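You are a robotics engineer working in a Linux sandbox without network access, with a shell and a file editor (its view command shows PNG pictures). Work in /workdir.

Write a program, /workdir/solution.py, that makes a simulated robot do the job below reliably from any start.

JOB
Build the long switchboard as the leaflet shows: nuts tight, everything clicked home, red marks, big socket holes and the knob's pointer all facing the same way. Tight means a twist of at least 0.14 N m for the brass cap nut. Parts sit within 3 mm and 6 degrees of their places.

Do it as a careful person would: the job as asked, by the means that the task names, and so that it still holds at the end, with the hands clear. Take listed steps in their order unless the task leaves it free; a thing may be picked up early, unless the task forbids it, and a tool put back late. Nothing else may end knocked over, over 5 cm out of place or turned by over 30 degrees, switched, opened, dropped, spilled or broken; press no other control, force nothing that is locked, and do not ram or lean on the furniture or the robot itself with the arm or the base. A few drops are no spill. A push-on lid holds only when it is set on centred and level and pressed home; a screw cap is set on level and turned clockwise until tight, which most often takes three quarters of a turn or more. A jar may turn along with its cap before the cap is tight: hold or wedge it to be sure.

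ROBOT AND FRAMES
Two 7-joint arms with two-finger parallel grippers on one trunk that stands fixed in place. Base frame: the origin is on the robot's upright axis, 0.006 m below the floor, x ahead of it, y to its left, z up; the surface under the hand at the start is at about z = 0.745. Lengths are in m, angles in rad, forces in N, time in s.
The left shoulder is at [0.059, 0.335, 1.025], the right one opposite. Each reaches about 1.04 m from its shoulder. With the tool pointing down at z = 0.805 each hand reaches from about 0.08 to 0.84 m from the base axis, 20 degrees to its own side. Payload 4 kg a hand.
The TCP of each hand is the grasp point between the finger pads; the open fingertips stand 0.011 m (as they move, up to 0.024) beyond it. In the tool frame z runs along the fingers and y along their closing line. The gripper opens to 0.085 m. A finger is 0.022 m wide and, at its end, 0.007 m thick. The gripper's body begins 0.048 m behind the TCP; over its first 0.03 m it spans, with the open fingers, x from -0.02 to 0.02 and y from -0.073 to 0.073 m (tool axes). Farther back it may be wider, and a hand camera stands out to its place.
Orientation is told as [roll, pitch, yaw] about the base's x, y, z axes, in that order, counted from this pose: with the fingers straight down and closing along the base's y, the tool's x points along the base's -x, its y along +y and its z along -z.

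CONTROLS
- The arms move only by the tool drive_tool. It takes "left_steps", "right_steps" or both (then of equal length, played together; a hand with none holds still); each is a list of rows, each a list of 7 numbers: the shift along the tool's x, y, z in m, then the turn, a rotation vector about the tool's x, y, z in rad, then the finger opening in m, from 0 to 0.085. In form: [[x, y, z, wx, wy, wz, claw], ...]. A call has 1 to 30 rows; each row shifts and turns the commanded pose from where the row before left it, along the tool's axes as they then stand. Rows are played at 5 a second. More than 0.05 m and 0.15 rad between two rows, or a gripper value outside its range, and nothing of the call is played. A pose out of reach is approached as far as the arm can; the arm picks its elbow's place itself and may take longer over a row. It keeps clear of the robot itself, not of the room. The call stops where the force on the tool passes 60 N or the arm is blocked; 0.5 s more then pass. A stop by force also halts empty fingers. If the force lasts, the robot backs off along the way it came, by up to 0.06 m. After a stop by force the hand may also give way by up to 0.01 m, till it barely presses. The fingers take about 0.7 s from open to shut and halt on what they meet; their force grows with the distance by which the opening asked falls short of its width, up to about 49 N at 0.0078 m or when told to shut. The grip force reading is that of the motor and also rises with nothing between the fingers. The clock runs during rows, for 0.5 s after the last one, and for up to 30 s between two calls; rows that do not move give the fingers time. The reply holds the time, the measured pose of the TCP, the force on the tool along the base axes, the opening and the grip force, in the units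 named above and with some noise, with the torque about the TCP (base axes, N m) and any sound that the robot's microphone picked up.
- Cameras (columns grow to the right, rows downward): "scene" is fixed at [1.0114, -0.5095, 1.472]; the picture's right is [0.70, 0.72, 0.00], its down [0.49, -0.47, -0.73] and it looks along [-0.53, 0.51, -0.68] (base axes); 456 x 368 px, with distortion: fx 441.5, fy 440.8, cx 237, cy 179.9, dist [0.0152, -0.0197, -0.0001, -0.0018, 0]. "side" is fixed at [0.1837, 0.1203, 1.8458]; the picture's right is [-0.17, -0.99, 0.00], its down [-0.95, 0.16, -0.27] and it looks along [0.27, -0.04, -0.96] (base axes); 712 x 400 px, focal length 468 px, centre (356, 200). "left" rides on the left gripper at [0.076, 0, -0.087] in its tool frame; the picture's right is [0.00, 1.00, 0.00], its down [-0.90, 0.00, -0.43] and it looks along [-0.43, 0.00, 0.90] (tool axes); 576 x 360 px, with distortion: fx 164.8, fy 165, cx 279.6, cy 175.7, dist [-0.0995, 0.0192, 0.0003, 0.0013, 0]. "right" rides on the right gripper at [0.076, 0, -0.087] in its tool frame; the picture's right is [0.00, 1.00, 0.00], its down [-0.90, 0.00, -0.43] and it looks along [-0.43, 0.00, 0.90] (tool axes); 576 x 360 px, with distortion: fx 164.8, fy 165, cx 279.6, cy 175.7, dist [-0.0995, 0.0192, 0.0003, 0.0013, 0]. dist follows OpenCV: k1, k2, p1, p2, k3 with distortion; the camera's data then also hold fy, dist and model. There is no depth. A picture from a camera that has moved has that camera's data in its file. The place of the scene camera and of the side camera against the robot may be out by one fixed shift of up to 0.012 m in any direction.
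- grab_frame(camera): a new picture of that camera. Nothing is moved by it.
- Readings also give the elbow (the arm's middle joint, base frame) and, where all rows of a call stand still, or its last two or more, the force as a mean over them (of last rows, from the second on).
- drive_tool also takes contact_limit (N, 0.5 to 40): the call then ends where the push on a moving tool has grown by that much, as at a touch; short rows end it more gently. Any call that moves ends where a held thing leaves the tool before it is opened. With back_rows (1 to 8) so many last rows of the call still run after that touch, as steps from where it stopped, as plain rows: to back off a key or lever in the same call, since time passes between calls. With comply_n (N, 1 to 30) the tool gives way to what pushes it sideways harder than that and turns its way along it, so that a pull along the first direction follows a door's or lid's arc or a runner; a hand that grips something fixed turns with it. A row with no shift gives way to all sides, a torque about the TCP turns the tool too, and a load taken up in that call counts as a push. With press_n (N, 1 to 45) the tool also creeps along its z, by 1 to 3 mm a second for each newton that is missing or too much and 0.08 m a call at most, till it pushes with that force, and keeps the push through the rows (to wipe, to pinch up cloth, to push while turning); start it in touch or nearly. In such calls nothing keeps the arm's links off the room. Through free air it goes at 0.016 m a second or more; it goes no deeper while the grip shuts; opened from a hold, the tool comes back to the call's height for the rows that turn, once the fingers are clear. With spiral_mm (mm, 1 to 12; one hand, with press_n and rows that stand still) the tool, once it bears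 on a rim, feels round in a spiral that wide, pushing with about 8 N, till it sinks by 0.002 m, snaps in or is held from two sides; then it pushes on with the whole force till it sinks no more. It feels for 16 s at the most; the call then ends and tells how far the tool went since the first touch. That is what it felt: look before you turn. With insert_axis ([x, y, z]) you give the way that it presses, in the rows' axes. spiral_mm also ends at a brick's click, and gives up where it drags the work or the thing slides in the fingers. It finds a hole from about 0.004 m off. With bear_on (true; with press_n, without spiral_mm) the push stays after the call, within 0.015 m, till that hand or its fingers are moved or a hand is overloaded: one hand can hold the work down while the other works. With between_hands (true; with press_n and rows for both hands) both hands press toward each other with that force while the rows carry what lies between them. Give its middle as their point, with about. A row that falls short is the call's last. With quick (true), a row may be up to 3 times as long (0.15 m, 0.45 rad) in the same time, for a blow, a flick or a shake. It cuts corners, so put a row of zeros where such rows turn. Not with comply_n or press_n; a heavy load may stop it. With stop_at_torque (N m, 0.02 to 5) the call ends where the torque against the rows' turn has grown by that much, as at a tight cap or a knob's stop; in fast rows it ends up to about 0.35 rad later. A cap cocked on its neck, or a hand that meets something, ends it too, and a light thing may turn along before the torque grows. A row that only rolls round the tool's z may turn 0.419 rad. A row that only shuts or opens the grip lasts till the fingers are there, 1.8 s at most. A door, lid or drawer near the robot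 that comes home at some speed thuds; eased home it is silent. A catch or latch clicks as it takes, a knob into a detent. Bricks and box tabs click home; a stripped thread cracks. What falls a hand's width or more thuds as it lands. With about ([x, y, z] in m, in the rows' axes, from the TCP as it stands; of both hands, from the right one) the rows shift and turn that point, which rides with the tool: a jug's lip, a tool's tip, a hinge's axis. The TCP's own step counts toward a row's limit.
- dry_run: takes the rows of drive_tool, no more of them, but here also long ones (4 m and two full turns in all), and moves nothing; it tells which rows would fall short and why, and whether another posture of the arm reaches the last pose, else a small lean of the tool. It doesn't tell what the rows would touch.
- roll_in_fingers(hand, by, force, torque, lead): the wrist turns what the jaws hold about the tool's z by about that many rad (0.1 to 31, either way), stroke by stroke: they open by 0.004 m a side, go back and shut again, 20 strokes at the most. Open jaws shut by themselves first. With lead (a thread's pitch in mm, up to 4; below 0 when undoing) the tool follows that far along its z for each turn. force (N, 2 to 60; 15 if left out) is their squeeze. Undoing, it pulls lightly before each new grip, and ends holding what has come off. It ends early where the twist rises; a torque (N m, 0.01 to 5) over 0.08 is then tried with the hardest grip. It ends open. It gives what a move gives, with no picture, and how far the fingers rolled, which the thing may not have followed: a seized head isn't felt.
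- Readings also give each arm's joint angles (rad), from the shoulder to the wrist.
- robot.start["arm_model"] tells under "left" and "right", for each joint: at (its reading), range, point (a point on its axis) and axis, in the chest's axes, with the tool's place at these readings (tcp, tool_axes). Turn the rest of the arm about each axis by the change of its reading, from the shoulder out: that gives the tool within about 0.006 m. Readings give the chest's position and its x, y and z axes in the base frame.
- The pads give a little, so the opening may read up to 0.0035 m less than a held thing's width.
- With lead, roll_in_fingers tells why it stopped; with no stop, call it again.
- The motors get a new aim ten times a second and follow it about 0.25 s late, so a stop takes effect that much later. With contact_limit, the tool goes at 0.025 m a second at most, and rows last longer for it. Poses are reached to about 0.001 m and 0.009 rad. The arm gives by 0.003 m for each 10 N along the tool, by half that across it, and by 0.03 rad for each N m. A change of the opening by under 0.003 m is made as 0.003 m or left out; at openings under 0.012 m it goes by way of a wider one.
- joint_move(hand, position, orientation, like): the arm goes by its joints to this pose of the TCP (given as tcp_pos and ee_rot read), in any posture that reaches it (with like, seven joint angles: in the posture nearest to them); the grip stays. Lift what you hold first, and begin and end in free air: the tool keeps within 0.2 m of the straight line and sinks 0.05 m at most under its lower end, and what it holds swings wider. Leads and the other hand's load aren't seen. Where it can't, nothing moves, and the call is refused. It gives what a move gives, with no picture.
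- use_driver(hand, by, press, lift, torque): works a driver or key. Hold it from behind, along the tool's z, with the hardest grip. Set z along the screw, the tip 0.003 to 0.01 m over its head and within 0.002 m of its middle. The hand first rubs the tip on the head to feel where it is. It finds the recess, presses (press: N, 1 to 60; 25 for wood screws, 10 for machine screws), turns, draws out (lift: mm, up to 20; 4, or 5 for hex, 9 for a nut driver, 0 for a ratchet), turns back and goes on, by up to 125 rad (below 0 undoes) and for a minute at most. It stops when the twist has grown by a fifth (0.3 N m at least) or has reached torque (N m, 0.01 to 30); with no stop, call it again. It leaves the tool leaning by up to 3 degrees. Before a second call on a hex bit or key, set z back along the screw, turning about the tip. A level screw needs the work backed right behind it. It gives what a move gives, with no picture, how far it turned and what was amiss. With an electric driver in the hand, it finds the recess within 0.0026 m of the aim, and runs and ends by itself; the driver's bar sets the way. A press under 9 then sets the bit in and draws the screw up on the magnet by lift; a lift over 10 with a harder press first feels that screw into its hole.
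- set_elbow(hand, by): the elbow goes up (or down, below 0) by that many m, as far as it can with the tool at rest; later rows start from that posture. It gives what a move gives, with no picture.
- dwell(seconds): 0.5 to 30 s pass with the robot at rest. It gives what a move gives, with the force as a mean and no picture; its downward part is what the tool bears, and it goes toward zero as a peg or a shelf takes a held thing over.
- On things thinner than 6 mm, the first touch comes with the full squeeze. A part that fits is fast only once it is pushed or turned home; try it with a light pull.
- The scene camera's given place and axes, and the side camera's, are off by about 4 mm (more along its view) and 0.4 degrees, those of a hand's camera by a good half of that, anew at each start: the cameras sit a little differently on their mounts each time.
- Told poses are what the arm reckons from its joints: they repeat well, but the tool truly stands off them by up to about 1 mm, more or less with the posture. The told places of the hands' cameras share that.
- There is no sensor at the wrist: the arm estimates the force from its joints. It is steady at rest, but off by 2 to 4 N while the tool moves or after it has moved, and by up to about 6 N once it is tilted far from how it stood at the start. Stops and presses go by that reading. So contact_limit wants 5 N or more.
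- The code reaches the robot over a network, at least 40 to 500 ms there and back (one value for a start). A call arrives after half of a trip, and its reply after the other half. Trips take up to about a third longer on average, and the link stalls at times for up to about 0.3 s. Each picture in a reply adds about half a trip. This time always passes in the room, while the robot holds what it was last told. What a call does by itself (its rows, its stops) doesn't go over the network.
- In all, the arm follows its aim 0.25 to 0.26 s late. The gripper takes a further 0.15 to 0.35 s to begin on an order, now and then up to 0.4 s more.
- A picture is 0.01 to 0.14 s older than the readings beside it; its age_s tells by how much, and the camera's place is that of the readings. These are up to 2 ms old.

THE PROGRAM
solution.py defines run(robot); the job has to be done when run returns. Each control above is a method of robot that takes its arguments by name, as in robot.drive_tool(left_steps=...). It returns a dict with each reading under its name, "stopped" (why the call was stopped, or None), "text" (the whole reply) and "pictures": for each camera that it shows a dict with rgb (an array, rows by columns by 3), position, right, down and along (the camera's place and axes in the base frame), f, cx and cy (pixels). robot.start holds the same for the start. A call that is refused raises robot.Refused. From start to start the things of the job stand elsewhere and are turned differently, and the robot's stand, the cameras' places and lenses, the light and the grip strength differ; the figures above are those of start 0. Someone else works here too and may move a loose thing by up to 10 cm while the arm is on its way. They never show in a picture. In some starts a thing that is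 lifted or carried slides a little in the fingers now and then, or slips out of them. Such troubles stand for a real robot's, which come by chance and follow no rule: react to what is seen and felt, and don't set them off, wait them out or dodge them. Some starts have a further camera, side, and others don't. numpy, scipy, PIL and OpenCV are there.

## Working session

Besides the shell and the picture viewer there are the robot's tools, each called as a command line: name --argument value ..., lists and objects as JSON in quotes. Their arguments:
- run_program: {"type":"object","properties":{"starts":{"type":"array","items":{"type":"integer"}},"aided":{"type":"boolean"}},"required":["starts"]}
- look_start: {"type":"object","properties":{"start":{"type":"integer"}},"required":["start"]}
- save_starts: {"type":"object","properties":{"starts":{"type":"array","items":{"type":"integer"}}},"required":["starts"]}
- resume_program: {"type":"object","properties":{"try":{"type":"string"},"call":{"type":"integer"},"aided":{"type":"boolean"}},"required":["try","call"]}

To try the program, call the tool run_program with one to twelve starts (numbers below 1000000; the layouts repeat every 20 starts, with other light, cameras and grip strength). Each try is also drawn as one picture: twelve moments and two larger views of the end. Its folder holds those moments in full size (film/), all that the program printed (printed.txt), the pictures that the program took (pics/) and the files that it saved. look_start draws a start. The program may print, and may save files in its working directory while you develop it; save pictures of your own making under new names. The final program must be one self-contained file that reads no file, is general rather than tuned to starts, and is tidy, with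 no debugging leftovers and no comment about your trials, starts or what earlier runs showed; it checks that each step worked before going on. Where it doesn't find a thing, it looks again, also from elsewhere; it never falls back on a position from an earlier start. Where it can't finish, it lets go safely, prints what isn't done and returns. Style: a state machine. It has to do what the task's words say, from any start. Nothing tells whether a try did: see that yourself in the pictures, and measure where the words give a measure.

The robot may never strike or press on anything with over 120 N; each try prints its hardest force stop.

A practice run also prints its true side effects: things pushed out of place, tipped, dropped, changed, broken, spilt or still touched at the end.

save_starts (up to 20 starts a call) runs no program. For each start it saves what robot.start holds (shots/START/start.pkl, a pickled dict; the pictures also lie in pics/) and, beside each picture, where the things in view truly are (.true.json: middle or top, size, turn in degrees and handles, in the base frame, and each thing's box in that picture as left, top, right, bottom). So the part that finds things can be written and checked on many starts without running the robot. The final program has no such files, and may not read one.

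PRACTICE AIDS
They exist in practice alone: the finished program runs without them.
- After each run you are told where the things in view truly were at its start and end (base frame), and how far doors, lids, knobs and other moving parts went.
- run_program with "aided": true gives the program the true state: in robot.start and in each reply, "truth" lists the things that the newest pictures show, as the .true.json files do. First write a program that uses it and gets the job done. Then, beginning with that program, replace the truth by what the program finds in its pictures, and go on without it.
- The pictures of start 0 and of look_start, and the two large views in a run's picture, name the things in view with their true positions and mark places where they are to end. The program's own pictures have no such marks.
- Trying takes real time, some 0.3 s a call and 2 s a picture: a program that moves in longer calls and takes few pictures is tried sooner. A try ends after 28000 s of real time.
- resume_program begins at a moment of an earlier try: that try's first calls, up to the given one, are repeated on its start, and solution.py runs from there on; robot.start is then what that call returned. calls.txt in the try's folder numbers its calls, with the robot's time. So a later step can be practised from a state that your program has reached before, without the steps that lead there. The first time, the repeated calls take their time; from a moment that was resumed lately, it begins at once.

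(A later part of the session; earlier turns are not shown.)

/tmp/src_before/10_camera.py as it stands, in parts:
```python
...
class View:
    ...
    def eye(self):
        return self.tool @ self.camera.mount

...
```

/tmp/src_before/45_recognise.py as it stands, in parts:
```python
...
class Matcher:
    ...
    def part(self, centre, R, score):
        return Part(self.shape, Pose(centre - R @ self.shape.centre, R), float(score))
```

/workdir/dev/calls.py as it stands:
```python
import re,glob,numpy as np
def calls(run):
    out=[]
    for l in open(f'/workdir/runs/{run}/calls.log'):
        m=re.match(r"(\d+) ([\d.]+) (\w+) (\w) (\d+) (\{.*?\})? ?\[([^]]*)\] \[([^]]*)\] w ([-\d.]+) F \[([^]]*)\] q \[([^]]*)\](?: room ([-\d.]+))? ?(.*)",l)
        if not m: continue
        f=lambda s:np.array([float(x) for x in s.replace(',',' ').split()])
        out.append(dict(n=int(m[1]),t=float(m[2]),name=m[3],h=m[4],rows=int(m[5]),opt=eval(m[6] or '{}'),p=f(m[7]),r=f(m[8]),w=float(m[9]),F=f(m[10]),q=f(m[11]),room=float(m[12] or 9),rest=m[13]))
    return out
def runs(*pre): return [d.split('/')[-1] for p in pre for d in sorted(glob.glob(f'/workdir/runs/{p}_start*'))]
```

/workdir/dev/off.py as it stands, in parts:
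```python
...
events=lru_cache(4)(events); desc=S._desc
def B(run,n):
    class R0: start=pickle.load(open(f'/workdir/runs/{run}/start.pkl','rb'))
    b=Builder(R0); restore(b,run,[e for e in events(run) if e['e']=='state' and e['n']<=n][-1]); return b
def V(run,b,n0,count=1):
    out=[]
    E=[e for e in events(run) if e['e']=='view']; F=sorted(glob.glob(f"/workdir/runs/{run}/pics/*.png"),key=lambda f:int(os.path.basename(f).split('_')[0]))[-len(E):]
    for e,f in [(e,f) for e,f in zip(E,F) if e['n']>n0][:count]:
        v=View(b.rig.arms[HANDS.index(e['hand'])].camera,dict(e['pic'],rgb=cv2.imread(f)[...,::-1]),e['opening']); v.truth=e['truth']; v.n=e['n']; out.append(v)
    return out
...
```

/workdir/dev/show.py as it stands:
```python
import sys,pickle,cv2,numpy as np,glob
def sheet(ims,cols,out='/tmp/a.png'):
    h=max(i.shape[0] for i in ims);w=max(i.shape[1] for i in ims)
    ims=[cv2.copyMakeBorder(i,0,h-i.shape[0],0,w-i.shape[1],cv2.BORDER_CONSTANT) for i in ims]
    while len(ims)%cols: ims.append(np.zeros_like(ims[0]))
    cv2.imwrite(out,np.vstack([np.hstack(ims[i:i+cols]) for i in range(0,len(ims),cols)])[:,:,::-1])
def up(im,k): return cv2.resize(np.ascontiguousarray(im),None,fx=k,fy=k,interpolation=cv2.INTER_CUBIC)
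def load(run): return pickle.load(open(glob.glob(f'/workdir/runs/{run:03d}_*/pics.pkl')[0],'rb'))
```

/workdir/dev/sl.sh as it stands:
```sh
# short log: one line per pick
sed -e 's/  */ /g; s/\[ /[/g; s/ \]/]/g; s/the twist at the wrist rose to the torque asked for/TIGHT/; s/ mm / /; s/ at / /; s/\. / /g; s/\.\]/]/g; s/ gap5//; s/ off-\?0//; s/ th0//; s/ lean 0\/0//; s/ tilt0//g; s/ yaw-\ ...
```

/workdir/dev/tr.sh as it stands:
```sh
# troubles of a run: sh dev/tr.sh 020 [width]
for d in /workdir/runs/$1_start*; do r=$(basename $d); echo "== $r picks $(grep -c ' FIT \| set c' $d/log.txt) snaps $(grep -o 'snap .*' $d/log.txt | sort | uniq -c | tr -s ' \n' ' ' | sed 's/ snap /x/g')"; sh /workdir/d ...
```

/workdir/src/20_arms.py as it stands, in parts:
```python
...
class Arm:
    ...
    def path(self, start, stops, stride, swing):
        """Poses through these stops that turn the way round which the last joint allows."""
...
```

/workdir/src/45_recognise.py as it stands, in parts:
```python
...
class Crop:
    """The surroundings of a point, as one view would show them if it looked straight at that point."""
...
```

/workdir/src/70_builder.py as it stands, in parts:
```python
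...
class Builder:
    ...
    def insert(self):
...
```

run_program --starts '[41,43,45,47,48,49,50,53,54,55,57,59]' --aided true

```text
start 41: the program ran to its end; ended at 1887 s after 811 calls; force stops 0; side effects: none; picture: runs/025_start41/film.png
truly, at the start (base frame, m): long cover plate middle [0.44, 0.041, 0.768], turned -85.0 degrees; brass cap nut middle [0.412, -0.316, 0.76], turned 81.0 degrees; brass cap nut middle [0.491, -0.239, 0.76], turned -96.0 degrees; clip-in socket middle [0.565, -0.171, 0.765], turned -85.0 degrees; clip-in socket middle [0.665, -0.258, 0.759], turned 28.0 degrees; clip-in switch middle [0.511, 0.423, 0.767], turned -85.0 degrees; clip-in switch middle [0.611, 0.34, 0.754], turned 166.0 degrees; clip-in switch middle [0.523, 0.364, 0.766], turned -165.0 degrees; clip-in switch middle [0.525, 0.267, 0.767], turned -85.0 degrees; clip-in switch middle [0.328, 0.128, 0.754], turned 177.0 degrees; fuse holder middle [0.465, 0.299, 0.764], turned -164.0 degrees; pilot lamp module middle [0.313, 0.394, 0.754], turned 114.0 degrees; fan speed module middle [0.579, -0.318, 0.772], turned -85.0 degrees; fuse carrier middle [0.456, -0.174, 0.76], turned 172.0 degrees; fan speed knob middle [0.672, -0.35, 0.75], turned -30.0 degrees; long varnished back box middle [0.545, 0.051, 0.782], turned -85.0 degrees
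truly, at the end (base frame, m): long cover plate middle [0.544, 0.051, 0.799], turned -85.0 degrees; brass cap nut middle [0.559, -0.105, 0.807], turned 162.0 degrees; brass cap nut middle [0.53, 0.207, 0.807], turned 23.0 degrees; clip-in socket middle [0.549, -0.003, 0.795], turned -85.0 degrees; clip-in socket middle [0.541, 0.084, 0.795], turned -85.0 degrees; clip-in switch middle [0.544, 0.051, 0.796], turned -85.0 degrees; clip-in switch middle [0.536, 0.138, 0.796], turned -85.0 degrees; clip-in switch middle [0.552, -0.035, 0.796], turned -85.0 degrees; clip-in switch middle [0.538, 0.116, 0.796], turned -85.0 degrees; clip-in switch middle [0.546, 0.03, 0.796], turned -85.0 degrees; fuse holder middle [0.532, 0.181, 0.795], turned 95.0 degrees; pilot lamp module middle [0.534, 0.16, 0.796], turned 96.0 degrees; fan speed module middle [0.555, -0.068, 0.801], turned -85.0 degrees; fuse carrier middle [0.532, 0.181, 0.805], turned 95.0 degrees; fan speed knob middle [0.555, -0.068, 0.813], turned -85.0 degrees; yellow link plug middle [0.558, 0.57, 0.747], turned 115.0 degrees
The switchboard is built.

start 43: the program ran to its end; ended at 1776 s after 796 calls; force stops 0; side effects: none; picture: runs/025_start43/film.png
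truly, at the start (base frame, m): long cover plate middle [0.393, 0.05, 0.771], turned -88.0 degrees; brass cap nut middle [0.302, -0.331, 0.752], turned 56.0 degrees; brass cap nut middle [0.365, -0.302, 0.763], turned -136.0 degrees; clip-in socket middle [0.504, -0.166, 0.768], turned -88.0 degrees; clip-in socket middle [0.587, -0.341, 0.761], turned 104.0 degrees; clip-in switch middle [0.485, 0.421, 0.769], turned -88.0 degrees; clip-in switch middle [0.528, 0.386, 0.768], turned -109.0 degrees; clip-in switch middle [0.578, 0.296, 0.754], turned 27.0 degrees; clip-in switch middle [0.49, 0.267, 0.769], turned -88.0 degrees; clip-in switch middle [0.565, 0.483, 0.756], turned -14.0 degrees; fuse holder middle [0.504, 0.513, 0.755], turned -166.0 degrees; pilot lamp module middle [0.297, 0.22, 0.756], turned 162.0 degrees; fan speed module middle [0.416, -0.368, 0.761], turned -2.0 degrees; fuse carrier middle [0.29, -0.034, 0.752], turned 144.0 degrees; fan speed knob middle [0.421, -0.3, 0.764], turned -63.0 degrees; long varnished back box middle [0.497, 0.053, 0.784], turned -88.0 degrees
truly, at the end (base frame, m): long cover plate middle [0.498, 0.053, 0.801], turned -88.0 degrees; brass cap nut middle [0.492, 0.208, 0.809], turned 123.0 degrees; brass cap nut middle [0.502, -0.102, 0.809], turned -99.0 degrees; clip-in socket middle [0.497, 0.085, 0.797], turned -88.0 degrees; clip-in socket middle [0.5, 0.0, 0.797], turned -88.0 degrees; clip-in switch middle [0.498, 0.053, 0.798], turned -88.0 degrees; clip-in switch middle [0.499, 0.032, 0.798], turned -89.0 degrees; clip-in switch middle [0.501, -0.033, 0.798], turned -88.0 degrees; clip-in switch middle [0.496, 0.118, 0.798], turned -88.0 degrees; clip-in switch middle [0.495, 0.139, 0.798], turned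 -88.0 degrees; fuse holder middle [0.494, 0.182, 0.797], turned 92.0 degrees; pilot lamp module middle [0.494, 0.16, 0.798], turned -88.0 degrees; fan speed module middle [0.502, -0.065, 0.803], turned -88.0 degrees; fuse carrier middle [0.494, 0.182, 0.807], turned 92.0 degrees; fan speed knob middle [0.502, -0.065, 0.815], turned -89.0 degrees; yellow link plug middle [0.466, 0.594, 0.75], turned 102.0 degrees
socket at +56 mm, PICK: the fingers met something on their way in
socket at +56 mm, INSERT: it slipped out of the fingers
The switchboard is built.

start 45: the program ran to its end; ended at 1902 s after 920 calls; force stops 0; side effects: none; picture: runs/025_start45/film.png
truly, at the start (base frame, m): long cover plate middle [0.465, 0.073, 0.775], turned -89.0 degrees; brass cap nut middle [0.671, -0.202, 0.755], turned -59.0 degrees; brass cap nut middle [0.574, -0.231, 0.767], turned 4.0 degrees; clip-in socket middle [0.623, -0.143, 0.771], turned -105.0 degrees; clip-in socket middle [0.628, -0.345, 0.759], turned 102.0 degrees; clip-in switch middle [0.563, 0.446, 0.773], turned -89.0 degrees; clip-in switch middle [0.564, 0.395, 0.773], turned 91.0 degrees; clip-in switch middle [0.645, 0.446, 0.76], turned -151.0 degrees; clip-in switch middle [0.619, 0.348, 0.771], turned -119.0 degrees; clip-in switch middle [0.42, 0.379, 0.771], turned -3.0 degrees; fuse holder middle [0.343, 0.222, 0.759], turned 2.0 degrees; pilot lamp module middle [0.452, 0.53, 0.76], turned 11.0 degrees; fan speed module middle [0.452, -0.324, 0.776], turned -27.0 degrees; fuse carrier middle [0.398, -0.149, 0.767], turned -131.0 degrees; fan speed knob middle [0.381, -0.193, 0.761], turned 83.0 degrees; long varnished back box middle [0.57, 0.076, 0.788],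 turned -89.0 degrees
truly, at the end (base frame, m): long cover plate middle [0.571, 0.076, 0.805], turned -89.0 degrees; brass cap nut middle [0.574, -0.08, 0.813], turned -18.0 degrees; brass cap nut middle [0.567, 0.231, 0.813], turned 100.0 degrees; clip-in socket middle [0.572, 0.022, 0.801], turned -89.0 degrees; clip-in socket middle [0.57, 0.109, 0.801], turned -88.0 degrees; clip-in switch middle [0.571, 0.055, 0.802], turned -89.0 degrees; clip-in switch middle [0.571, 0.076, 0.802], turned -89.0 degrees; clip-in switch middle [0.569, 0.141, 0.802], turned -89.0 degrees; clip-in switch middle [0.572, -0.01, 0.802], turned -89.0 degrees; clip-in switch middle [0.569, 0.162, 0.802], turned -89.0 degrees; fuse holder middle [0.568, 0.206, 0.801], turned 92.0 degrees; pilot lamp module middle [0.568, 0.184, 0.802], turned -89.0 degrees; fan speed module middle [0.573, -0.043, 0.807], turned -89.0 degrees; fuse carrier middle [0.568, 0.206, 0.811], turned -88.0 degrees; fan speed knob middle [0.573, -0.043, 0.819], turned -89.0 degrees; yellow link plug middle [0.555, 0.583, 0.754], turned 118.0 degrees
The switchboard is built.

start 47: the program ran to its end; ended at 1486 s after 808 calls; force stops 0; side effects: none; picture: runs/025_start47/film.png
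truly, at the start (base frame, m): long cover plate middle [0.516, 0.003, 0.768], turned -84.0 degrees; brass cap nut middle [0.484, -0.327, 0.759], turned 103.0 degrees; brass cap nut middle [0.453, -0.354, 0.748], turned 19.0 degrees; clip-in socket middle [0.651, -0.213, 0.765], turned -84.0 degrees; clip-in socket middle [0.742, -0.233, 0.751], turned 29.0 degrees; clip-in switch middle [0.582, 0.4, 0.766], turned -84.0 degrees; clip-in switch middle [0.675, 0.411, 0.752], turned 39.0 degrees; clip-in switch middle [0.594, 0.293, 0.766], turned -84.0 degrees; clip-in switch middle [0.697, 0.252, 0.75], turned -171.0 degrees; clip-in switch middle [0.416, 0.075, 0.752], turned 154.0 degrees; fuse holder middle [0.622, 0.48, 0.751], turned -121.0 degrees; pilot lamp module middle [0.436, 0.405, 0.765], turned -98.0 degrees; fan speed module middle [0.727, -0.421, 0.762], turned 87.0 degrees; fuse carrier middle [0.413, 0.005, 0.748], turned 20.0 degrees; fan speed knob middle [0.613, -0.402, 0.76], turned 116.0 degrees; long varnished back box middle [0.625, 0.016, 0.782], turned -84.0 degrees
truly, at the end (base frame, m): long cover plate middle [0.625, 0.017, 0.799], turned -84.0 degrees; brass cap nut middle [0.643, -0.145, 0.807], turned 74.0 degrees; brass cap nut middle [0.606, 0.178, 0.807], turned 21.0 degrees; clip-in socket middle [0.631, -0.039, 0.795], turned -84.0 degrees; clip-in socket middle [0.621, 0.05, 0.795], turned -84.0 degrees; clip-in switch middle [0.625, 0.017, 0.797], turned -83.0 degrees; clip-in switch middle [0.615, 0.106, 0.797], turned -84.0 degrees; clip-in switch middle [0.617, 0.084, 0.797], turned -84.0 degrees; clip-in switch middle [0.635, -0.073, 0.797], turned -84.0 degrees; clip-in switch middle [0.627, -0.006, 0.797], turned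 -83.0 degrees; fuse holder middle [0.61, 0.151, 0.795], turned 96.0 degrees; pilot lamp module middle [0.612, 0.129, 0.797], turned 97.0 degrees; fan speed module middle [0.638, -0.107, 0.801], turned -84.0 degrees; fuse carrier middle [0.61, 0.151, 0.806], turned -84.0 degrees; fan speed knob middle [0.638, -0.107, 0.814], turned -83.0 degrees; yellow link plug middle [0.554, 0.603, 0.746], turned 88.0 degrees
The switchboard is built.

start 48: the program ran to its end; ended at 1733 s after 934 calls; force stops 0; side effects: none; picture: runs/025_start48/film.png
truly, at the start (base frame, m): long cover plate middle [0.614, -0.009, 0.763], turned -83.0 degrees; brass cap nut middle [0.675, -0.379, 0.755], turned -179.0 degrees; brass cap nut middle [0.697, -0.324, 0.755], turned 43.0 degrees; clip-in socket middle [0.746, -0.218, 0.761], turned -83.0 degrees; clip-in socket middle [0.853, -0.356, 0.747], turned 60.0 degrees; clip-in switch middle [0.765, 0.315, 0.749], turned 96.0 degrees; clip-in switch middle [0.682, 0.324, 0.762], turned 97.0 degrees; clip-in switch middle [0.75, 0.237, 0.76], turned 137.0 degrees; clip-in switch middle [0.763, 0.386, 0.749], turned -177.0 degrees; clip-in switch middle [0.481, 0.417, 0.746], turned -100.0 degrees; fuse holder middle [0.499, 0.206, 0.747], turned -2.0 degrees; pilot lamp module middle [0.617, 0.298, 0.761], turned 25.0 degrees; fan speed module middle [0.763, -0.365, 0.767], turned -83.0 degrees; fuse carrier middle [0.708, -0.43, 0.744], turned -39.0 degrees; fan speed knob middle [0.591, -0.388, 0.756], turned -84.0 degrees; switchboard kit board middle [0.661, -0.003, 0.752], turned -83.0 degrees
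truly, at the end (base frame, m): long cover plate middle [0.719, 0.005, 0.794], turned -83.0 degrees; brass cap nut middle [0.701, 0.161, 0.802], turned -161.0 degrees; brass cap nut middle [0.738, -0.152, 0.802], turned 8.0 degrees; clip-in socket middle [0.715, 0.037, 0.79], turned -83.0 degrees; clip-in socket middle [0.725, -0.049, 0.79], turned -83.0 degrees; clip-in switch middle [0.709, 0.092, 0.791], turned -83.0 degrees; clip-in switch middle [0.719, 0.005, 0.791], turned -84.0 degrees; clip-in switch middle [0.729, -0.082, 0.791], turned -83.0 degrees; clip-in switch middle [0.712, 0.07, 0.791], turned -84.0 degrees; clip-in switch middle [0.721, -0.017, 0.791], turned -83.0 degrees; fuse holder middle [0.704, 0.135, 0.79], turned -83.0 degrees; pilot lamp module middle [0.707, 0.113, 0.791], turned -83.0 degrees; fan speed module middle [0.733, -0.114, 0.796], turned -83.0 degrees; fuse carrier middle [0.704, 0.135, 0.8], turned -83.0 degrees; fan speed knob middle [0.733, -0.114, 0.808], turned -85.0 degrees; yellow link plug middle [0.696, 0.575, 0.742], turned 138.0 degrees
switch at +22 mm, PICK: the fingers closed to 0 mm instead of 53 mm
The switchboard is built.

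start 49: the program ran to its end; ended at 1595 s after 892 calls; force stops 0; side effects: none; picture: runs/025_start49/film.png
truly, at the start (base frame, m): long cover plate middle [0.371, 0.102, 0.763], turned -85.0 degrees; brass cap nut middle [0.394, -0.148, 0.755], turned 42.0 degrees; brass cap nut middle [0.565, -0.302, 0.755], turned 37.0 degrees; clip-in socket middle [0.503, -0.118, 0.76], turned -85.0 degrees; clip-in socket middle [0.598, -0.184, 0.747], turned -153.0 degrees; clip-in switch middle [0.541, 0.503, 0.748], turned 166.0 degrees; clip-in switch middle [0.577, 0.373, 0.748], turned 177.0 degrees; clip-in switch middle [0.45, 0.443, 0.762], turned -106.0 degrees; clip-in switch middle [0.46, 0.339, 0.762], turned -85.0 degrees; clip-in switch middle [0.43, 0.554, 0.748], turned 52.0 degrees; fuse holder middle [0.288, 0.369, 0.759], turned -62.0 degrees; pilot lamp module middle [0.26, 0.253, 0.748], turned 180.0 degrees; fan speed module middle [0.374, -0.301, 0.765], turned 9.0 degrees; fuse carrier middle [0.291, -0.125, 0.743], turned -153.0 degrees; fan speed knob middle [0.44, -0.176, 0.756], turned -72.0 degrees; yellow link plug middle [0.432, 0.613, 0.741], turned 131.0 degrees
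truly, at the end (base frame, m): long cover plate middle [0.481, 0.113, 0.795], turned -85.0 degrees; brass cap nut middle [0.496, -0.05, 0.803], turned -137.0 degrees; brass cap nut middle [0.465, 0.277, 0.803], turned -92.0 degrees; clip-in socket middle [0.486, 0.057, 0.791], turned -85.0 degrees; clip-in socket middle [0.478, 0.147, 0.791], turned -85.0 degrees; clip-in switch middle [0.472, 0.204, 0.793], turned -85.0 degrees; clip-in switch middle [0.49, 0.023, 0.793], turned -84.0 degrees; clip-in switch middle [0.483, 0.09, 0.793], turned -85.0 degrees; clip-in switch middle [0.475, 0.181, 0.793], turned -85.0 degrees; clip-in switch middle [0.481, 0.113, 0.793], turned -84.0 degrees; fuse holder middle [0.468, 0.249, 0.791], turned -85.0 degrees; pilot lamp module middle [0.47, 0.226, 0.793], turned -85.0 degrees; fan speed module middle [0.493, -0.011, 0.798], turned -85.0 degrees; fuse carrier middle [0.468, 0.249, 0.802], turned 95.0 degrees; fan speed knob middle [0.493, -0.011, 0.81], turned -86.0 degrees; yellow link plug middle [0.432, 0.613, 0.741], turned 131.0 degrees
switch at +0 mm, PICK: the fingers met something on their way in
The switchboard is built.

start 50: the program ran to its end; ended at 2070 s after 1000 calls; force stops 0; side effects: none; picture: runs/025_start50/film.png
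truly, at the start (base frame, m): long cover plate middle [0.609, 0.005, 0.761], turned -84.0 degrees; brass cap nut middle [0.614, -0.319, 0.753], turned -50.0 degrees; brass cap nut middle [0.543, -0.363, 0.741], turned -165.0 degrees; clip-in socket middle [0.739, -0.21, 0.758], turned -84.0 degrees; clip-in socket middle [0.841, -0.346, 0.745], turned 35.0 degrees; clip-in switch middle [0.772, 0.363, 0.754], turned 95.0 degrees; clip-in switch middle [0.683, 0.364, 0.759], turned 99.0 degrees; clip-in switch middle [0.775, 0.225, 0.746], turned -158.0 degrees; clip-in switch middle [0.692, 0.271, 0.759], turned -105.0 degrees; clip-in switch middle [0.581, 0.327, 0.759], turned -41.0 degrees; fuse holder middle [0.671, 0.472, 0.745], turned -11.0 degrees; pilot lamp module middle [0.754, 0.445, 0.746], turned 76.0 degrees; fan speed module middle [0.754, -0.36, 0.764], turned -84.0 degrees; fuse carrier middle [0.515, -0.009, 0.741], turned 158.0 degrees; fan speed knob middle [0.653, -0.399, 0.754], turned 71.0 degrees; switchboard kit board middle [0.657, 0.009, 0.749], turned -84.0 degrees
truly, at the end (base frame, m): long cover plate middle [0.717, 0.016, 0.792], turned -84.0 degrees; brass cap nut middle [0.734, -0.144, 0.8], turned -122.0 degrees; brass cap nut middle [0.701, 0.175, 0.8], turned 98.0 degrees; clip-in socket middle [0.714, 0.049, 0.788], turned -84.0 degrees; clip-in socket middle [0.722, -0.039, 0.788], turned -84.0 degrees; clip-in switch middle [0.726, -0.072, 0.789], turned -84.0 degrees; clip-in switch middle [0.708, 0.104, 0.789], turned -85.0 degrees; clip-in switch middle [0.719, -0.006, 0.789], turned -84.0 degrees; clip-in switch middle [0.717, 0.016, 0.789], turned -84.0 degrees; clip-in switch middle [0.71, 0.082, 0.789], turned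 -84.0 degrees; fuse holder middle [0.704, 0.149, 0.788], turned -84.0 degrees; pilot lamp module middle [0.706, 0.126, 0.789], turned -84.0 degrees; fan speed module middle [0.729, -0.105, 0.794], turned -84.0 degrees; fuse carrier middle [0.704, 0.149, 0.798], turned -84.0 degrees; fan speed knob middle [0.729, -0.105, 0.807], turned -84.0 degrees; yellow link plug middle [0.673, 0.569, 0.739], turned 137.0 degrees
nut at +163 mm, PICK: the fingers closed to 0 mm instead of 18 mm
The switchboard is built.

start 53: the program ran to its end; ended at 1430 s after 746 calls; force stops 0; side effects: none; picture: runs/025_start53/film.png
truly, at the start (base frame, m): long cover plate middle [0.468, -0.116, 0.775], turned -97.0 degrees; brass cap nut middle [0.624, -0.455, 0.757], turned 12.0 degrees; brass cap nut middle [0.48, -0.394, 0.767], turned 67.0 degrees; clip-in socket middle [0.547, -0.349, 0.772], turned -97.0 degrees; clip-in socket middle [0.328, -0.478, 0.759], turned 77.0 degrees; clip-in switch middle [0.716, 0.224, 0.76], turned -93.0 degrees; clip-in switch middle [0.611, 0.19, 0.774], turned 83.0 degrees; clip-in switch middle [0.605, 0.138, 0.774], turned -97.0 degrees; clip-in switch middle [0.677, 0.06, 0.76], turned 12.0 degrees; clip-in switch middle [0.56, 0.313, 0.76], turned -82.0 degrees; fuse holder middle [0.459, 0.334, 0.759], turned -61.0 degrees; pilot lamp module middle [0.397, 0.128, 0.758], turned 17.0 degrees; fan speed module middle [0.621, -0.397, 0.765], turned -98.0 degrees; fuse carrier middle [0.351, -0.204, 0.756], turned -28.0 degrees; fan speed knob middle [0.434, -0.486, 0.768], turned 111.0 degrees; long varnished back box middle [0.573, -0.129, 0.789], turned -97.0 degrees
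truly, at the end (base frame, m): long cover plate middle [0.573, -0.129, 0.805], turned -97.0 degrees; brass cap nut middle [0.591, 0.026, 0.813], turned 124.0 degrees; brass cap nut middle [0.554, -0.285, 0.813], turned -40.0 degrees; clip-in socket middle [0.566, -0.183, 0.801], turned -97.0 degrees; clip-in socket middle [0.576, -0.097, 0.801], turned -97.0 degrees; clip-in switch middle [0.562, -0.215, 0.803], turned -97.0 degrees; clip-in switch middle [0.57, -0.151, 0.803], turned -97.0 degrees; clip-in switch middle [0.573, -0.129, 0.803], turned -97.0 degrees; clip-in switch middle [0.58, -0.064, 0.803], turned -97.0 degrees; clip-in switch middle [0.583, -0.043, 0.803], turned -97.0 degrees; fuse holder middle [0.588, 0.0, 0.801], turned -97.0 degrees; pilot lamp module middle [0.585, -0.021, 0.803], turned 83.0 degrees; fan speed module middle [0.558, -0.248, 0.808], turned -97.0 degrees; fuse carrier middle [0.588, 0.0, 0.811], turned -97.0 degrees; fan speed knob middle [0.558, -0.248, 0.82], turned -96.0 degrees; yellow link plug middle [0.481, -0.658, 0.754], turned 34.0 degrees
The switchboard is built.

start 54: the program ran to its end; ended at 1479 s after 830 calls; force stops 0; side effects: none; picture: runs/025_start54/film.png
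truly, at the start (base frame, m): long cover plate middle [0.357, 0.071, 0.763], turned -86.0 degrees; brass cap nut middle [0.291, -0.229, 0.744], turned -134.0 degrees; brass cap nut middle [0.428, -0.288, 0.755], turned -109.0 degrees; clip-in socket middle [0.478, -0.144, 0.76], turned -86.0 degrees; clip-in socket middle [0.34, -0.338, 0.758], turned 161.0 degrees; clip-in switch middle [0.555, 0.37, 0.748], turned 2.0 degrees; clip-in switch middle [0.471, 0.454, 0.76], turned 7.0 degrees; clip-in switch middle [0.527, 0.478, 0.748], turned 125.0 degrees; clip-in switch middle [0.533, 0.165, 0.748], turned 167.0 degrees; clip-in switch middle [0.23, 0.283, 0.746], turned -166.0 degrees; fuse holder middle [0.292, 0.505, 0.747], turned -142.0 degrees; pilot lamp module middle [0.392, 0.543, 0.748], turned -10.0 degrees; fan speed module middle [0.548, -0.342, 0.757], turned 10.0 degrees; fuse carrier middle [0.28, -0.119, 0.749], turned -120.0 degrees; fan speed knob middle [0.481, -0.231, 0.756], turned -131.0 degrees; long varnished back box middle [0.463, 0.078, 0.777], turned -86.0 degrees
truly, at the end (base frame, m): long cover plate middle [0.463, 0.078, 0.793], turned -86.0 degrees; brass cap nut middle [0.452, 0.235, 0.801], turned 135.0 degrees; brass cap nut middle [0.473, -0.079, 0.801], turned -132.0 degrees; clip-in socket middle [0.467, 0.023, 0.79], turned -86.0 degrees; clip-in socket middle [0.461, 0.11, 0.79], turned -86.0 degrees; clip-in switch middle [0.469, -0.009, 0.791], turned -86.0 degrees; clip-in switch middle [0.457, 0.165, 0.791], turned -86.0 degrees; clip-in switch middle [0.459, 0.143, 0.791], turned -86.0 degrees; clip-in switch middle [0.463, 0.078, 0.791], turned -86.0 degrees; clip-in switch middle [0.464, 0.056, 0.791],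 turned -86.0 degrees; fuse holder middle [0.454, 0.208, 0.79], turned 94.0 degrees; pilot lamp module middle [0.456, 0.187, 0.791], turned -87.0 degrees; fan speed module middle [0.471, -0.042, 0.796], turned -86.0 degrees; fuse carrier middle [0.454, 0.208, 0.8], turned 94.0 degrees; fan speed knob middle [0.471, -0.042, 0.808], turned -86.0 degrees; yellow link plug middle [0.457, 0.619, 0.742], turned 97.0 degrees
The switchboard is built.

start 55: the program ran to its end; ended at 1837 s after 853 calls; force stops 0; side effects: none; picture: runs/025_start55/film.png
truly, at the start (base frame, m): long cover plate middle [0.483, -0.044, 0.763], turned -93.0 degrees; brass cap nut middle [0.364, -0.347, 0.743], turned 1.0 degrees; brass cap nut middle [0.577, -0.353, 0.755], turned -73.0 degrees; clip-in socket middle [0.584, -0.283, 0.76], turned -93.0 degrees; clip-in socket middle [0.374, -0.409, 0.752], turned 90.0 degrees; clip-in switch middle [0.707, 0.279, 0.745], turned -20.0 degrees; clip-in switch middle [0.61, 0.289, 0.762], turned 87.0 degrees; clip-in switch middle [0.683, 0.208, 0.748], turned 175.0 degrees; clip-in switch middle [0.608, 0.229, 0.762], turned 66.0 degrees; clip-in switch middle [0.503, 0.24, 0.762], turned 149.0 degrees; fuse holder middle [0.437, 0.32, 0.758], turned -125.0 degrees; pilot lamp module middle [0.435, 0.236, 0.76], turned 23.0 degrees; fan speed module middle [0.641, -0.448, 0.765], turned 9.0 degrees; fuse carrier middle [0.554, -0.497, 0.743], turned 54.0 degrees; fan speed knob middle [0.663, -0.351, 0.744], turned 95.0 degrees; long varnished back box middle [0.595, -0.049, 0.778], turned -93.0 degrees
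truly, at the end (base frame, m): long cover plate middle [0.595, -0.051, 0.795], turned -93.0 degrees; brass cap nut middle [0.602, 0.115, 0.804], turned 160.0 degrees; brass cap nut middle [0.587, -0.215, 0.804], turned 83.0 degrees; clip-in socket middle [0.597, -0.017, 0.791], turned -93.0 degrees; clip-in socket middle [0.593, -0.108, 0.791], turned -93.0 degrees; clip-in switch middle [0.591, -0.142, 0.793], turned -93.0 degrees; clip-in switch middle [0.599, 0.041, 0.793], turned -93.0 degrees; clip-in switch middle [0.598, 0.018, 0.793], turned -92.0 degrees; clip-in switch middle [0.595, -0.051, 0.793], turned -93.0 degrees; clip-in switch middle [0.594, -0.074, 0.793], turned -93.0 degrees; fuse holder middle [0.601, 0.086, 0.791], turned 88.0 degrees; pilot lamp module middle [0.6, 0.064, 0.793], turned -93.0 degrees; fan speed module middle [0.589, -0.177, 0.798], turned -92.0 degrees; fuse carrier middle [0.601, 0.086, 0.802], turned -92.0 degrees; fan speed knob middle [0.589, -0.177, 0.811], turned -92.0 degrees; yellow link plug middle [0.589, -0.578, 0.741], turned 103.0 degrees
The switchboard is built.

start 57: the program ran to its end; ended at 1676 s after 776 calls; force stops 0; side effects: none; picture: runs/025_start57/film.png
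truly, at the start (base frame, m): long cover plate middle [0.468, -0.098, 0.77], turned -94.0 degrees; brass cap nut middle [0.473, -0.519, 0.75], turned 110.0 degrees; brass cap nut middle [0.394, -0.409, 0.762], turned 53.0 degrees; clip-in socket middle [0.559, -0.328, 0.767], turned -94.0 degrees; clip-in socket middle [0.446, -0.335, 0.765], turned -29.0 degrees; clip-in switch middle [0.59, 0.131, 0.768], turned 52.0 degrees; clip-in switch middle [0.679, 0.261, 0.755], turned 120.0 degrees; clip-in switch middle [0.674, 0.186, 0.755], turned 41.0 degrees; clip-in switch middle [0.652, -0.102, 0.755], turned -149.0 degrees; clip-in switch middle [0.485, 0.328, 0.755], turned 81.0 degrees; fuse holder middle [0.406, 0.339, 0.753], turned -161.0 degrees; pilot lamp module middle [0.599, 0.332, 0.755], turned -63.0 degrees; fan speed module middle [0.55, -0.476, 0.773], turned -94.0 degrees; fuse carrier middle [0.586, -0.542, 0.75], turned 58.0 degrees; fan speed knob middle [0.655, -0.35, 0.751], turned -83.0 degrees; long varnished back box middle [0.574, -0.105, 0.784], turned -94.0 degrees
truly, at the end (base frame, m): long cover plate middle [0.576, -0.105, 0.8], turned -94.0 degrees; brass cap nut middle [0.585, 0.053, 0.808], turned 29.0 degrees; brass cap nut middle [0.564, -0.261, 0.808], turned -156.0 degrees; clip-in socket middle [0.578, -0.072, 0.797], turned -94.0 degrees; clip-in socket middle [0.572, -0.159, 0.797], turned -94.0 degrees; clip-in switch middle [0.57, -0.192, 0.798], turned -94.0 degrees; clip-in switch middle [0.576, -0.105, 0.798], turned -94.0 degrees; clip-in switch middle [0.58, -0.039, 0.798], turned -94.0 degrees; clip-in switch middle [0.574, -0.126, 0.798], turned -94.0 degrees; clip-in switch middle [0.581, -0.017, 0.798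], turned -94.0 degrees; fuse holder middle [0.584, 0.026, 0.797], turned -94.0 degrees; pilot lamp module middle [0.583, 0.004, 0.798], turned -94.0 degrees; fan speed module middle [0.568, -0.225, 0.803], turned -94.0 degrees; fuse carrier middle [0.584, 0.026, 0.807], turned 86.0 degrees; fan speed knob middle [0.568, -0.225, 0.815], turned -95.0 degrees; yellow link plug middle [0.559, -0.594, 0.749], turned 36.0 degrees
The switchboard is built.

start 59: the program ran to its end; ended at 1891 s after 1016 calls; force stops 0; side effects: none; picture: runs/025_start59/film.png
truly, at the start (base frame, m): long cover plate middle [0.481, -0.033, 0.769], turned -86.0 degrees; brass cap nut middle [0.406, -0.29, 0.749], turned 14.0 degrees; brass cap nut middle [0.493, -0.408, 0.761], turned 98.0 degrees; clip-in socket middle [0.607, -0.253, 0.766], turned -86.0 degrees; clip-in socket middle [0.612, -0.328, 0.766], turned 94.0 degrees; clip-in switch middle [0.563, 0.278, 0.763], turned -174.0 degrees; clip-in switch middle [0.663, 0.311, 0.754], turned 36.0 degrees; clip-in switch middle [0.661, 0.177, 0.751], turned 4.0 degrees; clip-in switch middle [0.573, 0.199, 0.768], turned -86.0 degrees; clip-in switch middle [0.639, 0.438, 0.754], turned -121.0 degrees; fuse holder middle [0.374, 0.172, 0.759], turned 74.0 degrees; pilot lamp module middle [0.472, 0.423, 0.752], turned 94.0 degrees; fan speed module middle [0.695, -0.283, 0.765], turned -134.0 degrees; fuse carrier middle [0.416, -0.086, 0.761], turned -75.0 degrees; fan speed knob middle [0.495, -0.321, 0.762], turned -12.0 degrees; switchboard kit board middle [0.53, -0.029, 0.757], turned -86.0 degrees
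truly, at the end (base frame, m): long cover plate middle [0.591, -0.023, 0.8], turned -86.0 degrees; brass cap nut middle [0.579, 0.138, 0.809], turned 48.0 degrees; brass cap nut middle [0.603, -0.185, 0.809], turned 120.0 degrees; clip-in socket middle [0.589, 0.01, 0.797], turned -86.0 degrees; clip-in socket middle [0.595, -0.079, 0.797], turned -86.0 degrees; clip-in switch middle [0.593, -0.045, 0.798], turned -86.0 degrees; clip-in switch middle [0.585, 0.066, 0.798], turned -85.0 degrees; clip-in switch middle [0.591, -0.023, 0.798], turned -86.0 degrees; clip-in switch middle [0.586, 0.044, 0.798], turned -86.0 degrees; clip-in switch middle [0.598, -0.112, 0.798], turned -86.0 degrees; fuse holder middle [0.581, 0.111, 0.797], turned 95.0 degrees; pilot lamp module middle [0.583, 0.088, 0.798], turned -86.0 degrees; fan speed module middle [0.6, -0.146, 0.803], turned -86.0 degrees; fuse carrier middle [0.581, 0.111, 0.807], turned 95.0 degrees; fan speed knob middle [0.6, -0.146, 0.816], turned -86.0 degrees; yellow link plug middle [0.543, 0.506, 0.747], turned 119.0 degrees
The switchboard is built.
```

```bash
cd /workdir; sh dev/tr.sh 025 300; for d in runs/025*; do grep -o 'room [0-9.-]*' $d/calls.log | sort | head -1 | tr '\n' ' '; grep -c joint $d/calls.log | tr '\n' ';'; done; echo; sed -n '/^SOLIDS/,/^class\|^def/p' src/35_shapes.py | head -50
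```

```text
== 025_start41 picks 20 snaps  10x25 2x35 
@352 1055s socket +56 !! not found
@511 1339s switch +22 !! not found
== 025_start43 picks 21 snaps  9x25 3x35 
@293 844s socket +56 [418 83 -38] t25 sc2570 r FIT c3 w52 d4 lean 25/0 <[-0.4 -0.3 -0.9] yaw-1 tilt26>|!! PICK @305 met something on their way in
@312 871s socket +56 [418 83 -38] t25 sc2612 r FIT c4 w52 d4 lean 25/0 <[-0.5 -0.4 -0.5] yaw-1 tilt26>|!! INSERT @334 it slipped out of the fingers
== 025_start45 picks 24 snaps  12x25 
== 025_start47 picks 20 snaps  10x25 2x35 
== 025_start48 picks 24 snaps  9x25 2x35 1x45 
@521 1124s switch +22 [-59 -93 -29] t40 sc640 l set c25 w53 d4 th38 lean 6/6 -> [-63 -94] t40 <[60.9 -22.5 3.2] yaw-169 tilt70>|!! PICK @534 closed to 0 instead of 53 mm
@545 1152s switch +22 !! not found
== 025_start49 picks 24 snaps  9x25 3x35 
@385 911s switch +0 [-442 -8 -43] sc1563 l FIT c7 w55 gap2 d4 <[1.2 -0.9 -1.1]>|!! PICK @396 met something on their way in
== 025_start50 picks 25 snaps  8x25 3x35 1x45 
@105 201s nut +163 [329 -137 -37] sc185 r FIT c2 w18 d4 <[-76.5 -28.3 -0.2] yaw-120>|!! PICK @119 closed to 0 instead of 18 mm
@129 235s nut +163 !! not found
== 025_start53 picks 18 snaps  11x25 1x35 
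== 025_start54 picks 21 snaps  8x25 4x35 
== 025_start55 picks 22 snaps  11x25 1x35 
== 025_start57 picks 19 snaps  8x25 4x35 
== 025_start59 picks 28 snaps  8x25 4x35 
room 0.12 0;room 0.10 0;room 0.09 0;room 0.17 0;room 0.17 0;room 0.15 0;room 0.08 0;room 0.15 0;room 0.06 1;room 0.12 0;room 0.17 1;room 0.08 0;
SOLIDS = dict(
    plate=[block(*PLATE_SIZE, 0, -PLATE_THICKNESS)],
    switch=module(21.9, block(11.3, 33.7, -FLANGE, -14.5), block(13, 26, 1.8, 0), block(10, 2, -14.5, -20.8),
                  *(block(6, 6, -14.5, -20.8, BRASS, (0, y)) for y in (-9.5, 9.5))),
    lamp=module(21.9, block(14.2, 21, -FLANGE, -20.8), block(13, 21, 2.8, 0, RED)),
    holder=module(21.9, block(15.6, 31.6, -FLANGE, -20.8), block(10, 25.5, 0.2, 0, SPOT)),
    socket=module(44.2, block(31, 34, -FLANGE, -14.5), block(26, 28, -14.5, -20.8)),
    fan=module(44.2, block(35.7, 29, -FLANGE, -20.8, DARK), disc(5.8, 12.6, 0)),
    knob=[disc(26, 0, -15.7)],
    nut=[disc(18.8, -1.7, -12.3, BRASS), disc(13, 0, -13.7, BRASS)],
    carrier=[block(13.7, 31.4, 0, -13, DARK), block(9.3, 25, -13, -27.6),
             *(block(9.7, 4.5, -16.5, -25, BRASS, (0, y)) for y in (-8.7, 8.7))])

# Small dark spots and red tints that tell the sides apart: (paint, x, y, z, facing up or down, weight)
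MARKS = dict(
    switch=[(TINT, x, 10, 2.8, 1, 40) for x in (-3, 0, 3)] + [(SPOT, 0, y, -20.8, -1, 60) for y in (-9.5, 9.5)],
    holder=[(SPOT, 0, y, 0.2, 1, 50) for y in (-3, 0, 3)],
    socket=[(HOLE, x, y, 0, 1, 90) for x, y in ((0, 11.5), (-9, -1.7), (9, -1.7), (-8.2, -10.5), (8.2, -10.5))],
    fan=[(SPOT, x, y, 0, 1, 30) for x, y in ((0, 17), (15, 8), (15, -8.5), (0, -16), (-15, -8.5),
                                             (-5, -22), (0, -22), (5, -22))],
    knob=[(TINT, 0, y, 0, 1, 70) for y in (4, 7, 10)] + [(HOLE, 0, 0, -15.7, -1, 150)],
    nut=[(HOLE, 0, 0, -13.7, -1, 80)])

# The tilts at which each part can rest on level ground
RESTS = dict(switch=(0, 70, 180), lamp=(0, 76, 180), holder=(0, 79, 180), socket=(0, 65, 180), fan=(0, 74),
             knob=(0, 90, 180), nut=(0, 90, 180), carrier=(0, 90, 180))
ROUND = ("knob", "nut")
SYMMETRY = dict(nut=30, lamp=180, holder=180, carrier=180)

SIGHT_LINES = spread_directions(500).astype(np.float32)


class Samples:
```

```bash
cd /workdir && ls runs/025_start45/film; cat > /tmp/a.py <<'E'
import sys; sys.path.insert(0,'/workdir/dev')
from off import *
from calls import runs
rows=[]
for kind in ('carrier','lamp','holder'):
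    row=[]
    for run in runs('025')[:6]:
        E=[e for e in events(run) if e['e']=='state' and e['state']=='LOCATE' and e['jobs'][0]['kind']==kind][-1]
        b=B(run,E['n']); vs=V(run,b,E['n'],3); pt=b.plan.part.centre
        v=min(vs,key=lambda v:np.linalg.norm(v.eye.p-pt)); row.append(up(Crop(b.bench,v,pt).rgb[22:-22,22:-22],2))
    rows.append(np.hstack(row))
cv2.imwrite('/tmp/a.png',np.vstack(rows)[...,::-1])
E
python /tmp/a.py
```

```text
00_0s.png
01_39s.png
02_74s.png
03_146s.png
04_205s.png
05_419s.png
06_609s.png
07_895s.png
08_1162s.png
09_1430s.png
10_1672s.png
11_1902s.png
```

View /tmp/a.png

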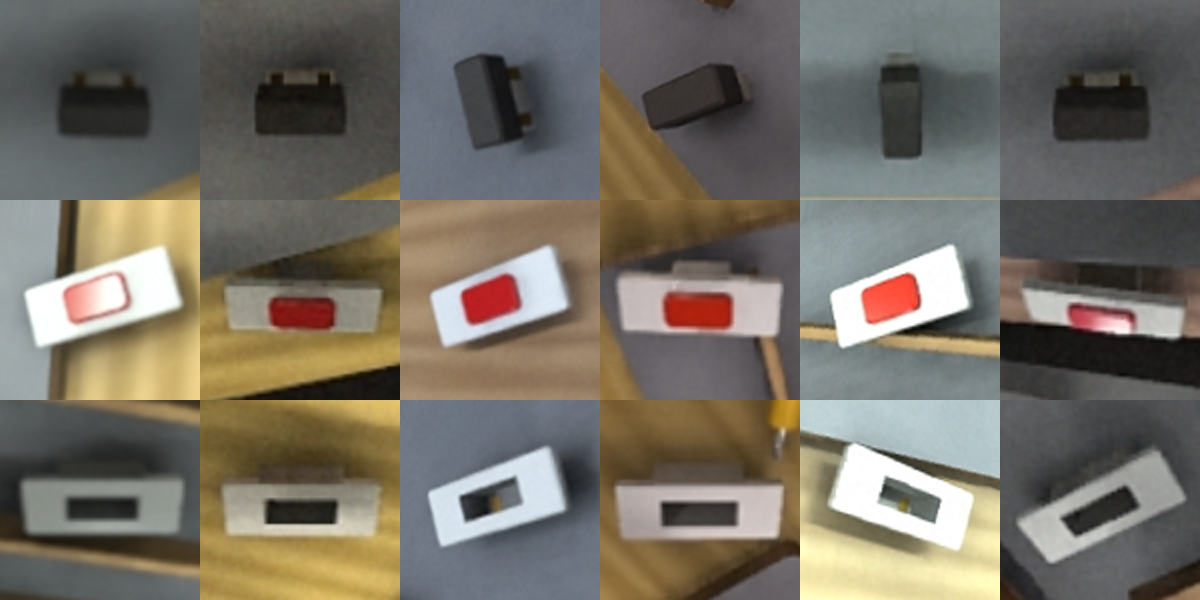

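View /workdir/runs/025_start45/film.png

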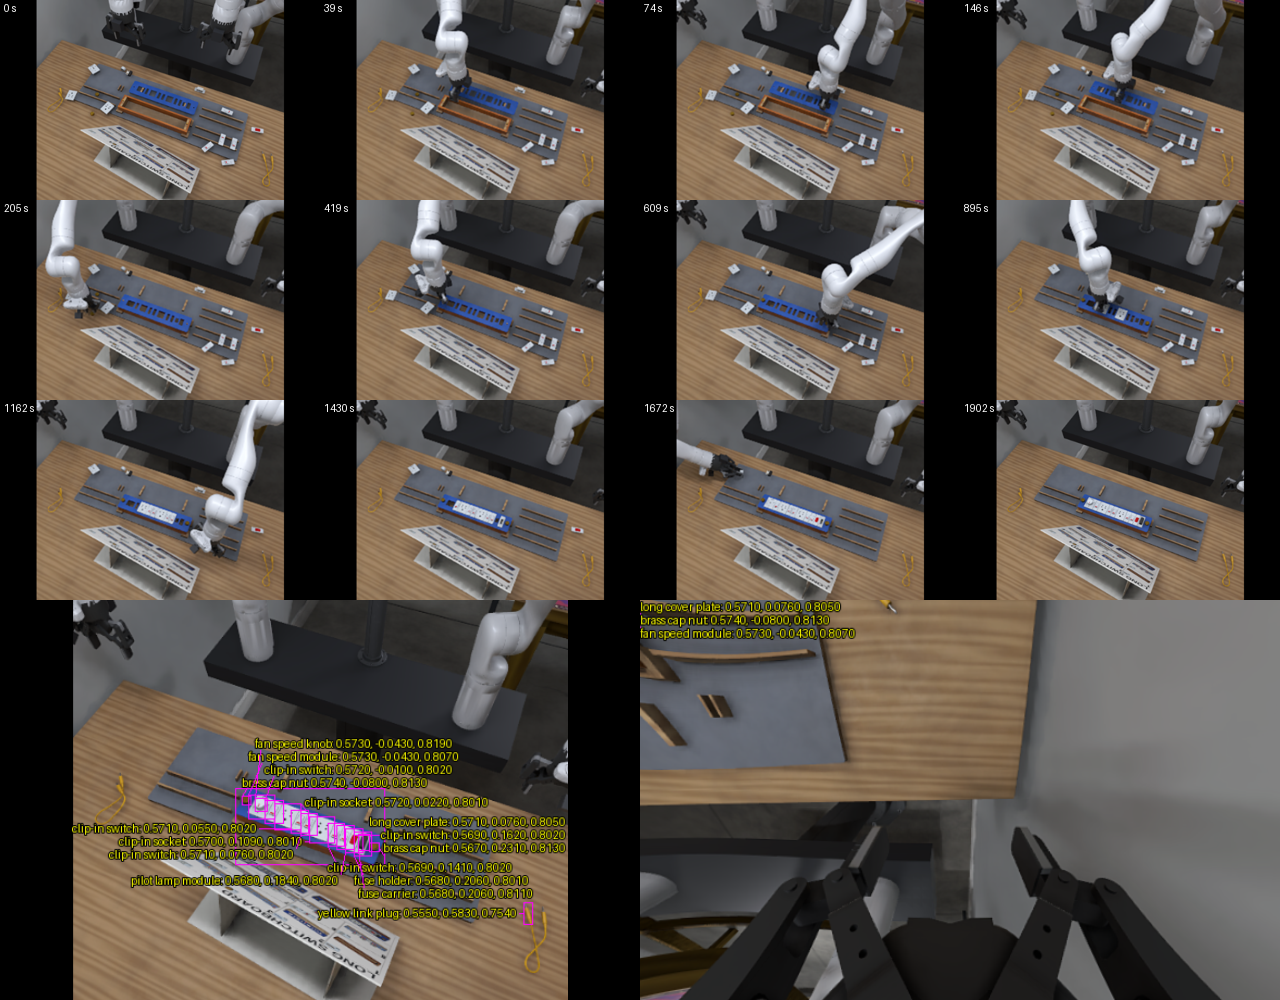

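```bash
cd /workdir && cat > /tmp/a.py <<'E'
import sys; sys.path.insert(0,'/workdir/dev')
from calls import *
np.set_printoptions(precision=2,suppress=True,linewidth=200)
for run in runs('025'):
    C=calls(run); last=-99
    for i,c in enumerate(C):
        if c['room']<0.095 and i>last+12:
            last=i; print(run)
            for d in C[i-2:i+3]: print('  ',d['n'],d['name'],d['h'],d['rows'],'Q'*('quick' in d['opt']),d['p'].astype(int),d['r'].astype(int),d['q'],d['room'])
E
python /tmp/a.py | sed 's/  */ /g'
```

```text
025_start45
 779 drive r 2 [ 453 -212 808] [ 0 30 120] [ 0.79 0.66 0.17 2.02 0.72 0.66 -2.31] 0.48
 780 drive r 10 [ 465 -277 809] [ 0 -38 123] [-0.55 0.98 -0.61 1.55 -0.01 1.15 -0.91] 0.11
 781 drive r 2 [ 466 -284 808] [ 0 -45 124] [-0.59 1.07 -0.62 1.47 -0.04 1.26 -0.86] 0.09
 782 drive r 2 [ 467 -284 799] [ 0 -44 124] [-0.59 1.08 -0.62 1.47 -0.04 1.24 -0.85] 0.09
 783 set_e r 0 [ 467 -284 799] [ 0 -44 124] [-0.31 0.98 -0.1 1.48 -0.43 1.33 -0.5 ] 0.19
025_start45
 870 drive r 2 [ 397 -131 814] [ -1 -45 -85] [ 0.83 0.93 -0.12 1.54 0.56 1.39 0.39] 0.54
 871 drive r 9 [ 438 -201 814] [ 0 17 -87] [-0.38 0.67 -0.67 2.04 0.21 0.49 1.25] 0.2
 872 drive r 3 [ 448 -217 814] [ 0 31 -88] [-0.69 0.86 -0.87 2.01 0.15 0.52 1.49] 0.09
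 873 set_e r 0 [ 448 -217 814] [ 0 31 -88] [-0.24 0.66 -0.17 2.03 -0.74 0.68 2.34] 0.23
 874 drive r 3 [ 458 -233 814] [ 0 45 -88] [-0.48 0.81 -0.26 1.95 -0.8 0.84 2.54] 0.16
025_start50
 246 drive r 4 [ 540 -347 776] [ 0 -22 -77] [ 0.04 0.8 -0.27 1.78 0.88 0.8 0.86] 0.4
 247 drive r 2 [ 540 -348 793] [ 0 -22 -77] [ 0.02 0.77 -0.29 1.77 0.85 0.83 0.89] 0.39
 248 drive r 11 [ 602 -311 793] [ 22 36 -81] [-0.94 1.2 -1.04 1.73 0.45 0.48 1.59] 0.08
 249 set_e r 0 [ 602 -311 793] [ 22 36 -81] [-0.36 0.87 -0.01 1.75 -1.14 0.81 2.88] 0.27
 250 drive r 3 [ 614 -305 792] [ 27 48 -79] [-0.47 1. -0.07 1.67 -1.2 0.98 2.94] 0.23
025_start54
 540 set_e r 0 [ 374 -125 810] [ -8 19 -98] [ 0.04 0.59 -0.31 2.13 -0.46 0.48 1.57] 0.31
 541 drive r 5 [ 388 -211 810] [ -2 40 -89] [-0.67 0.81 -0.61 2.15 -0.51 0.53 2.25] 0.11
 542 drive r 2 [ 393 -232 810] [ 0 44 -86] [-0.78 0.88 -0.63 2.11 -0.47 0.61 2.34] 0.08
 543 drive r 2 [ 392 -232 784] [ 0 44 -86] [-0.77 0.95 -0.62 2.11 -0.45 0.55 2.36] 0.06
 544 set_e r 0 [ 393 -232 784] [ 0 44 -86] [-0.46 0.83 -0.17 2.12 -0.91 0.78 2.81] 0.16
025_start59
 699 drive r 4 [ 521 -380 799] [ 12 -10 -121] [-0.09 0.68 -0.23 1.88 0.71 0.65 0.37] 0.39
 700 drive r 2 [ 521 -380 802] [ 12 -10 -121] [-0.09 0.67 -0.23 1.87 0.71 0.66 0.38] 0.39
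 701 drive r 8 [ 517 -395 801] [ 0 37 -115] [-1.17 1.09 -1.01 1.85 0.36 0.58 1.32] 0.08
 702 drive r 2 [ 517 -395 795] [ 0 37 -115] [-1.16 1.1 -1. 1.85 0.37 0.57 1.32] 0.08
 703 set_e r 0 [ 517 -395 796] [ 0 37 -115] [-0.71 0.81 -0.22 1.87 -0.8 0.72 2.35] 0.22
```

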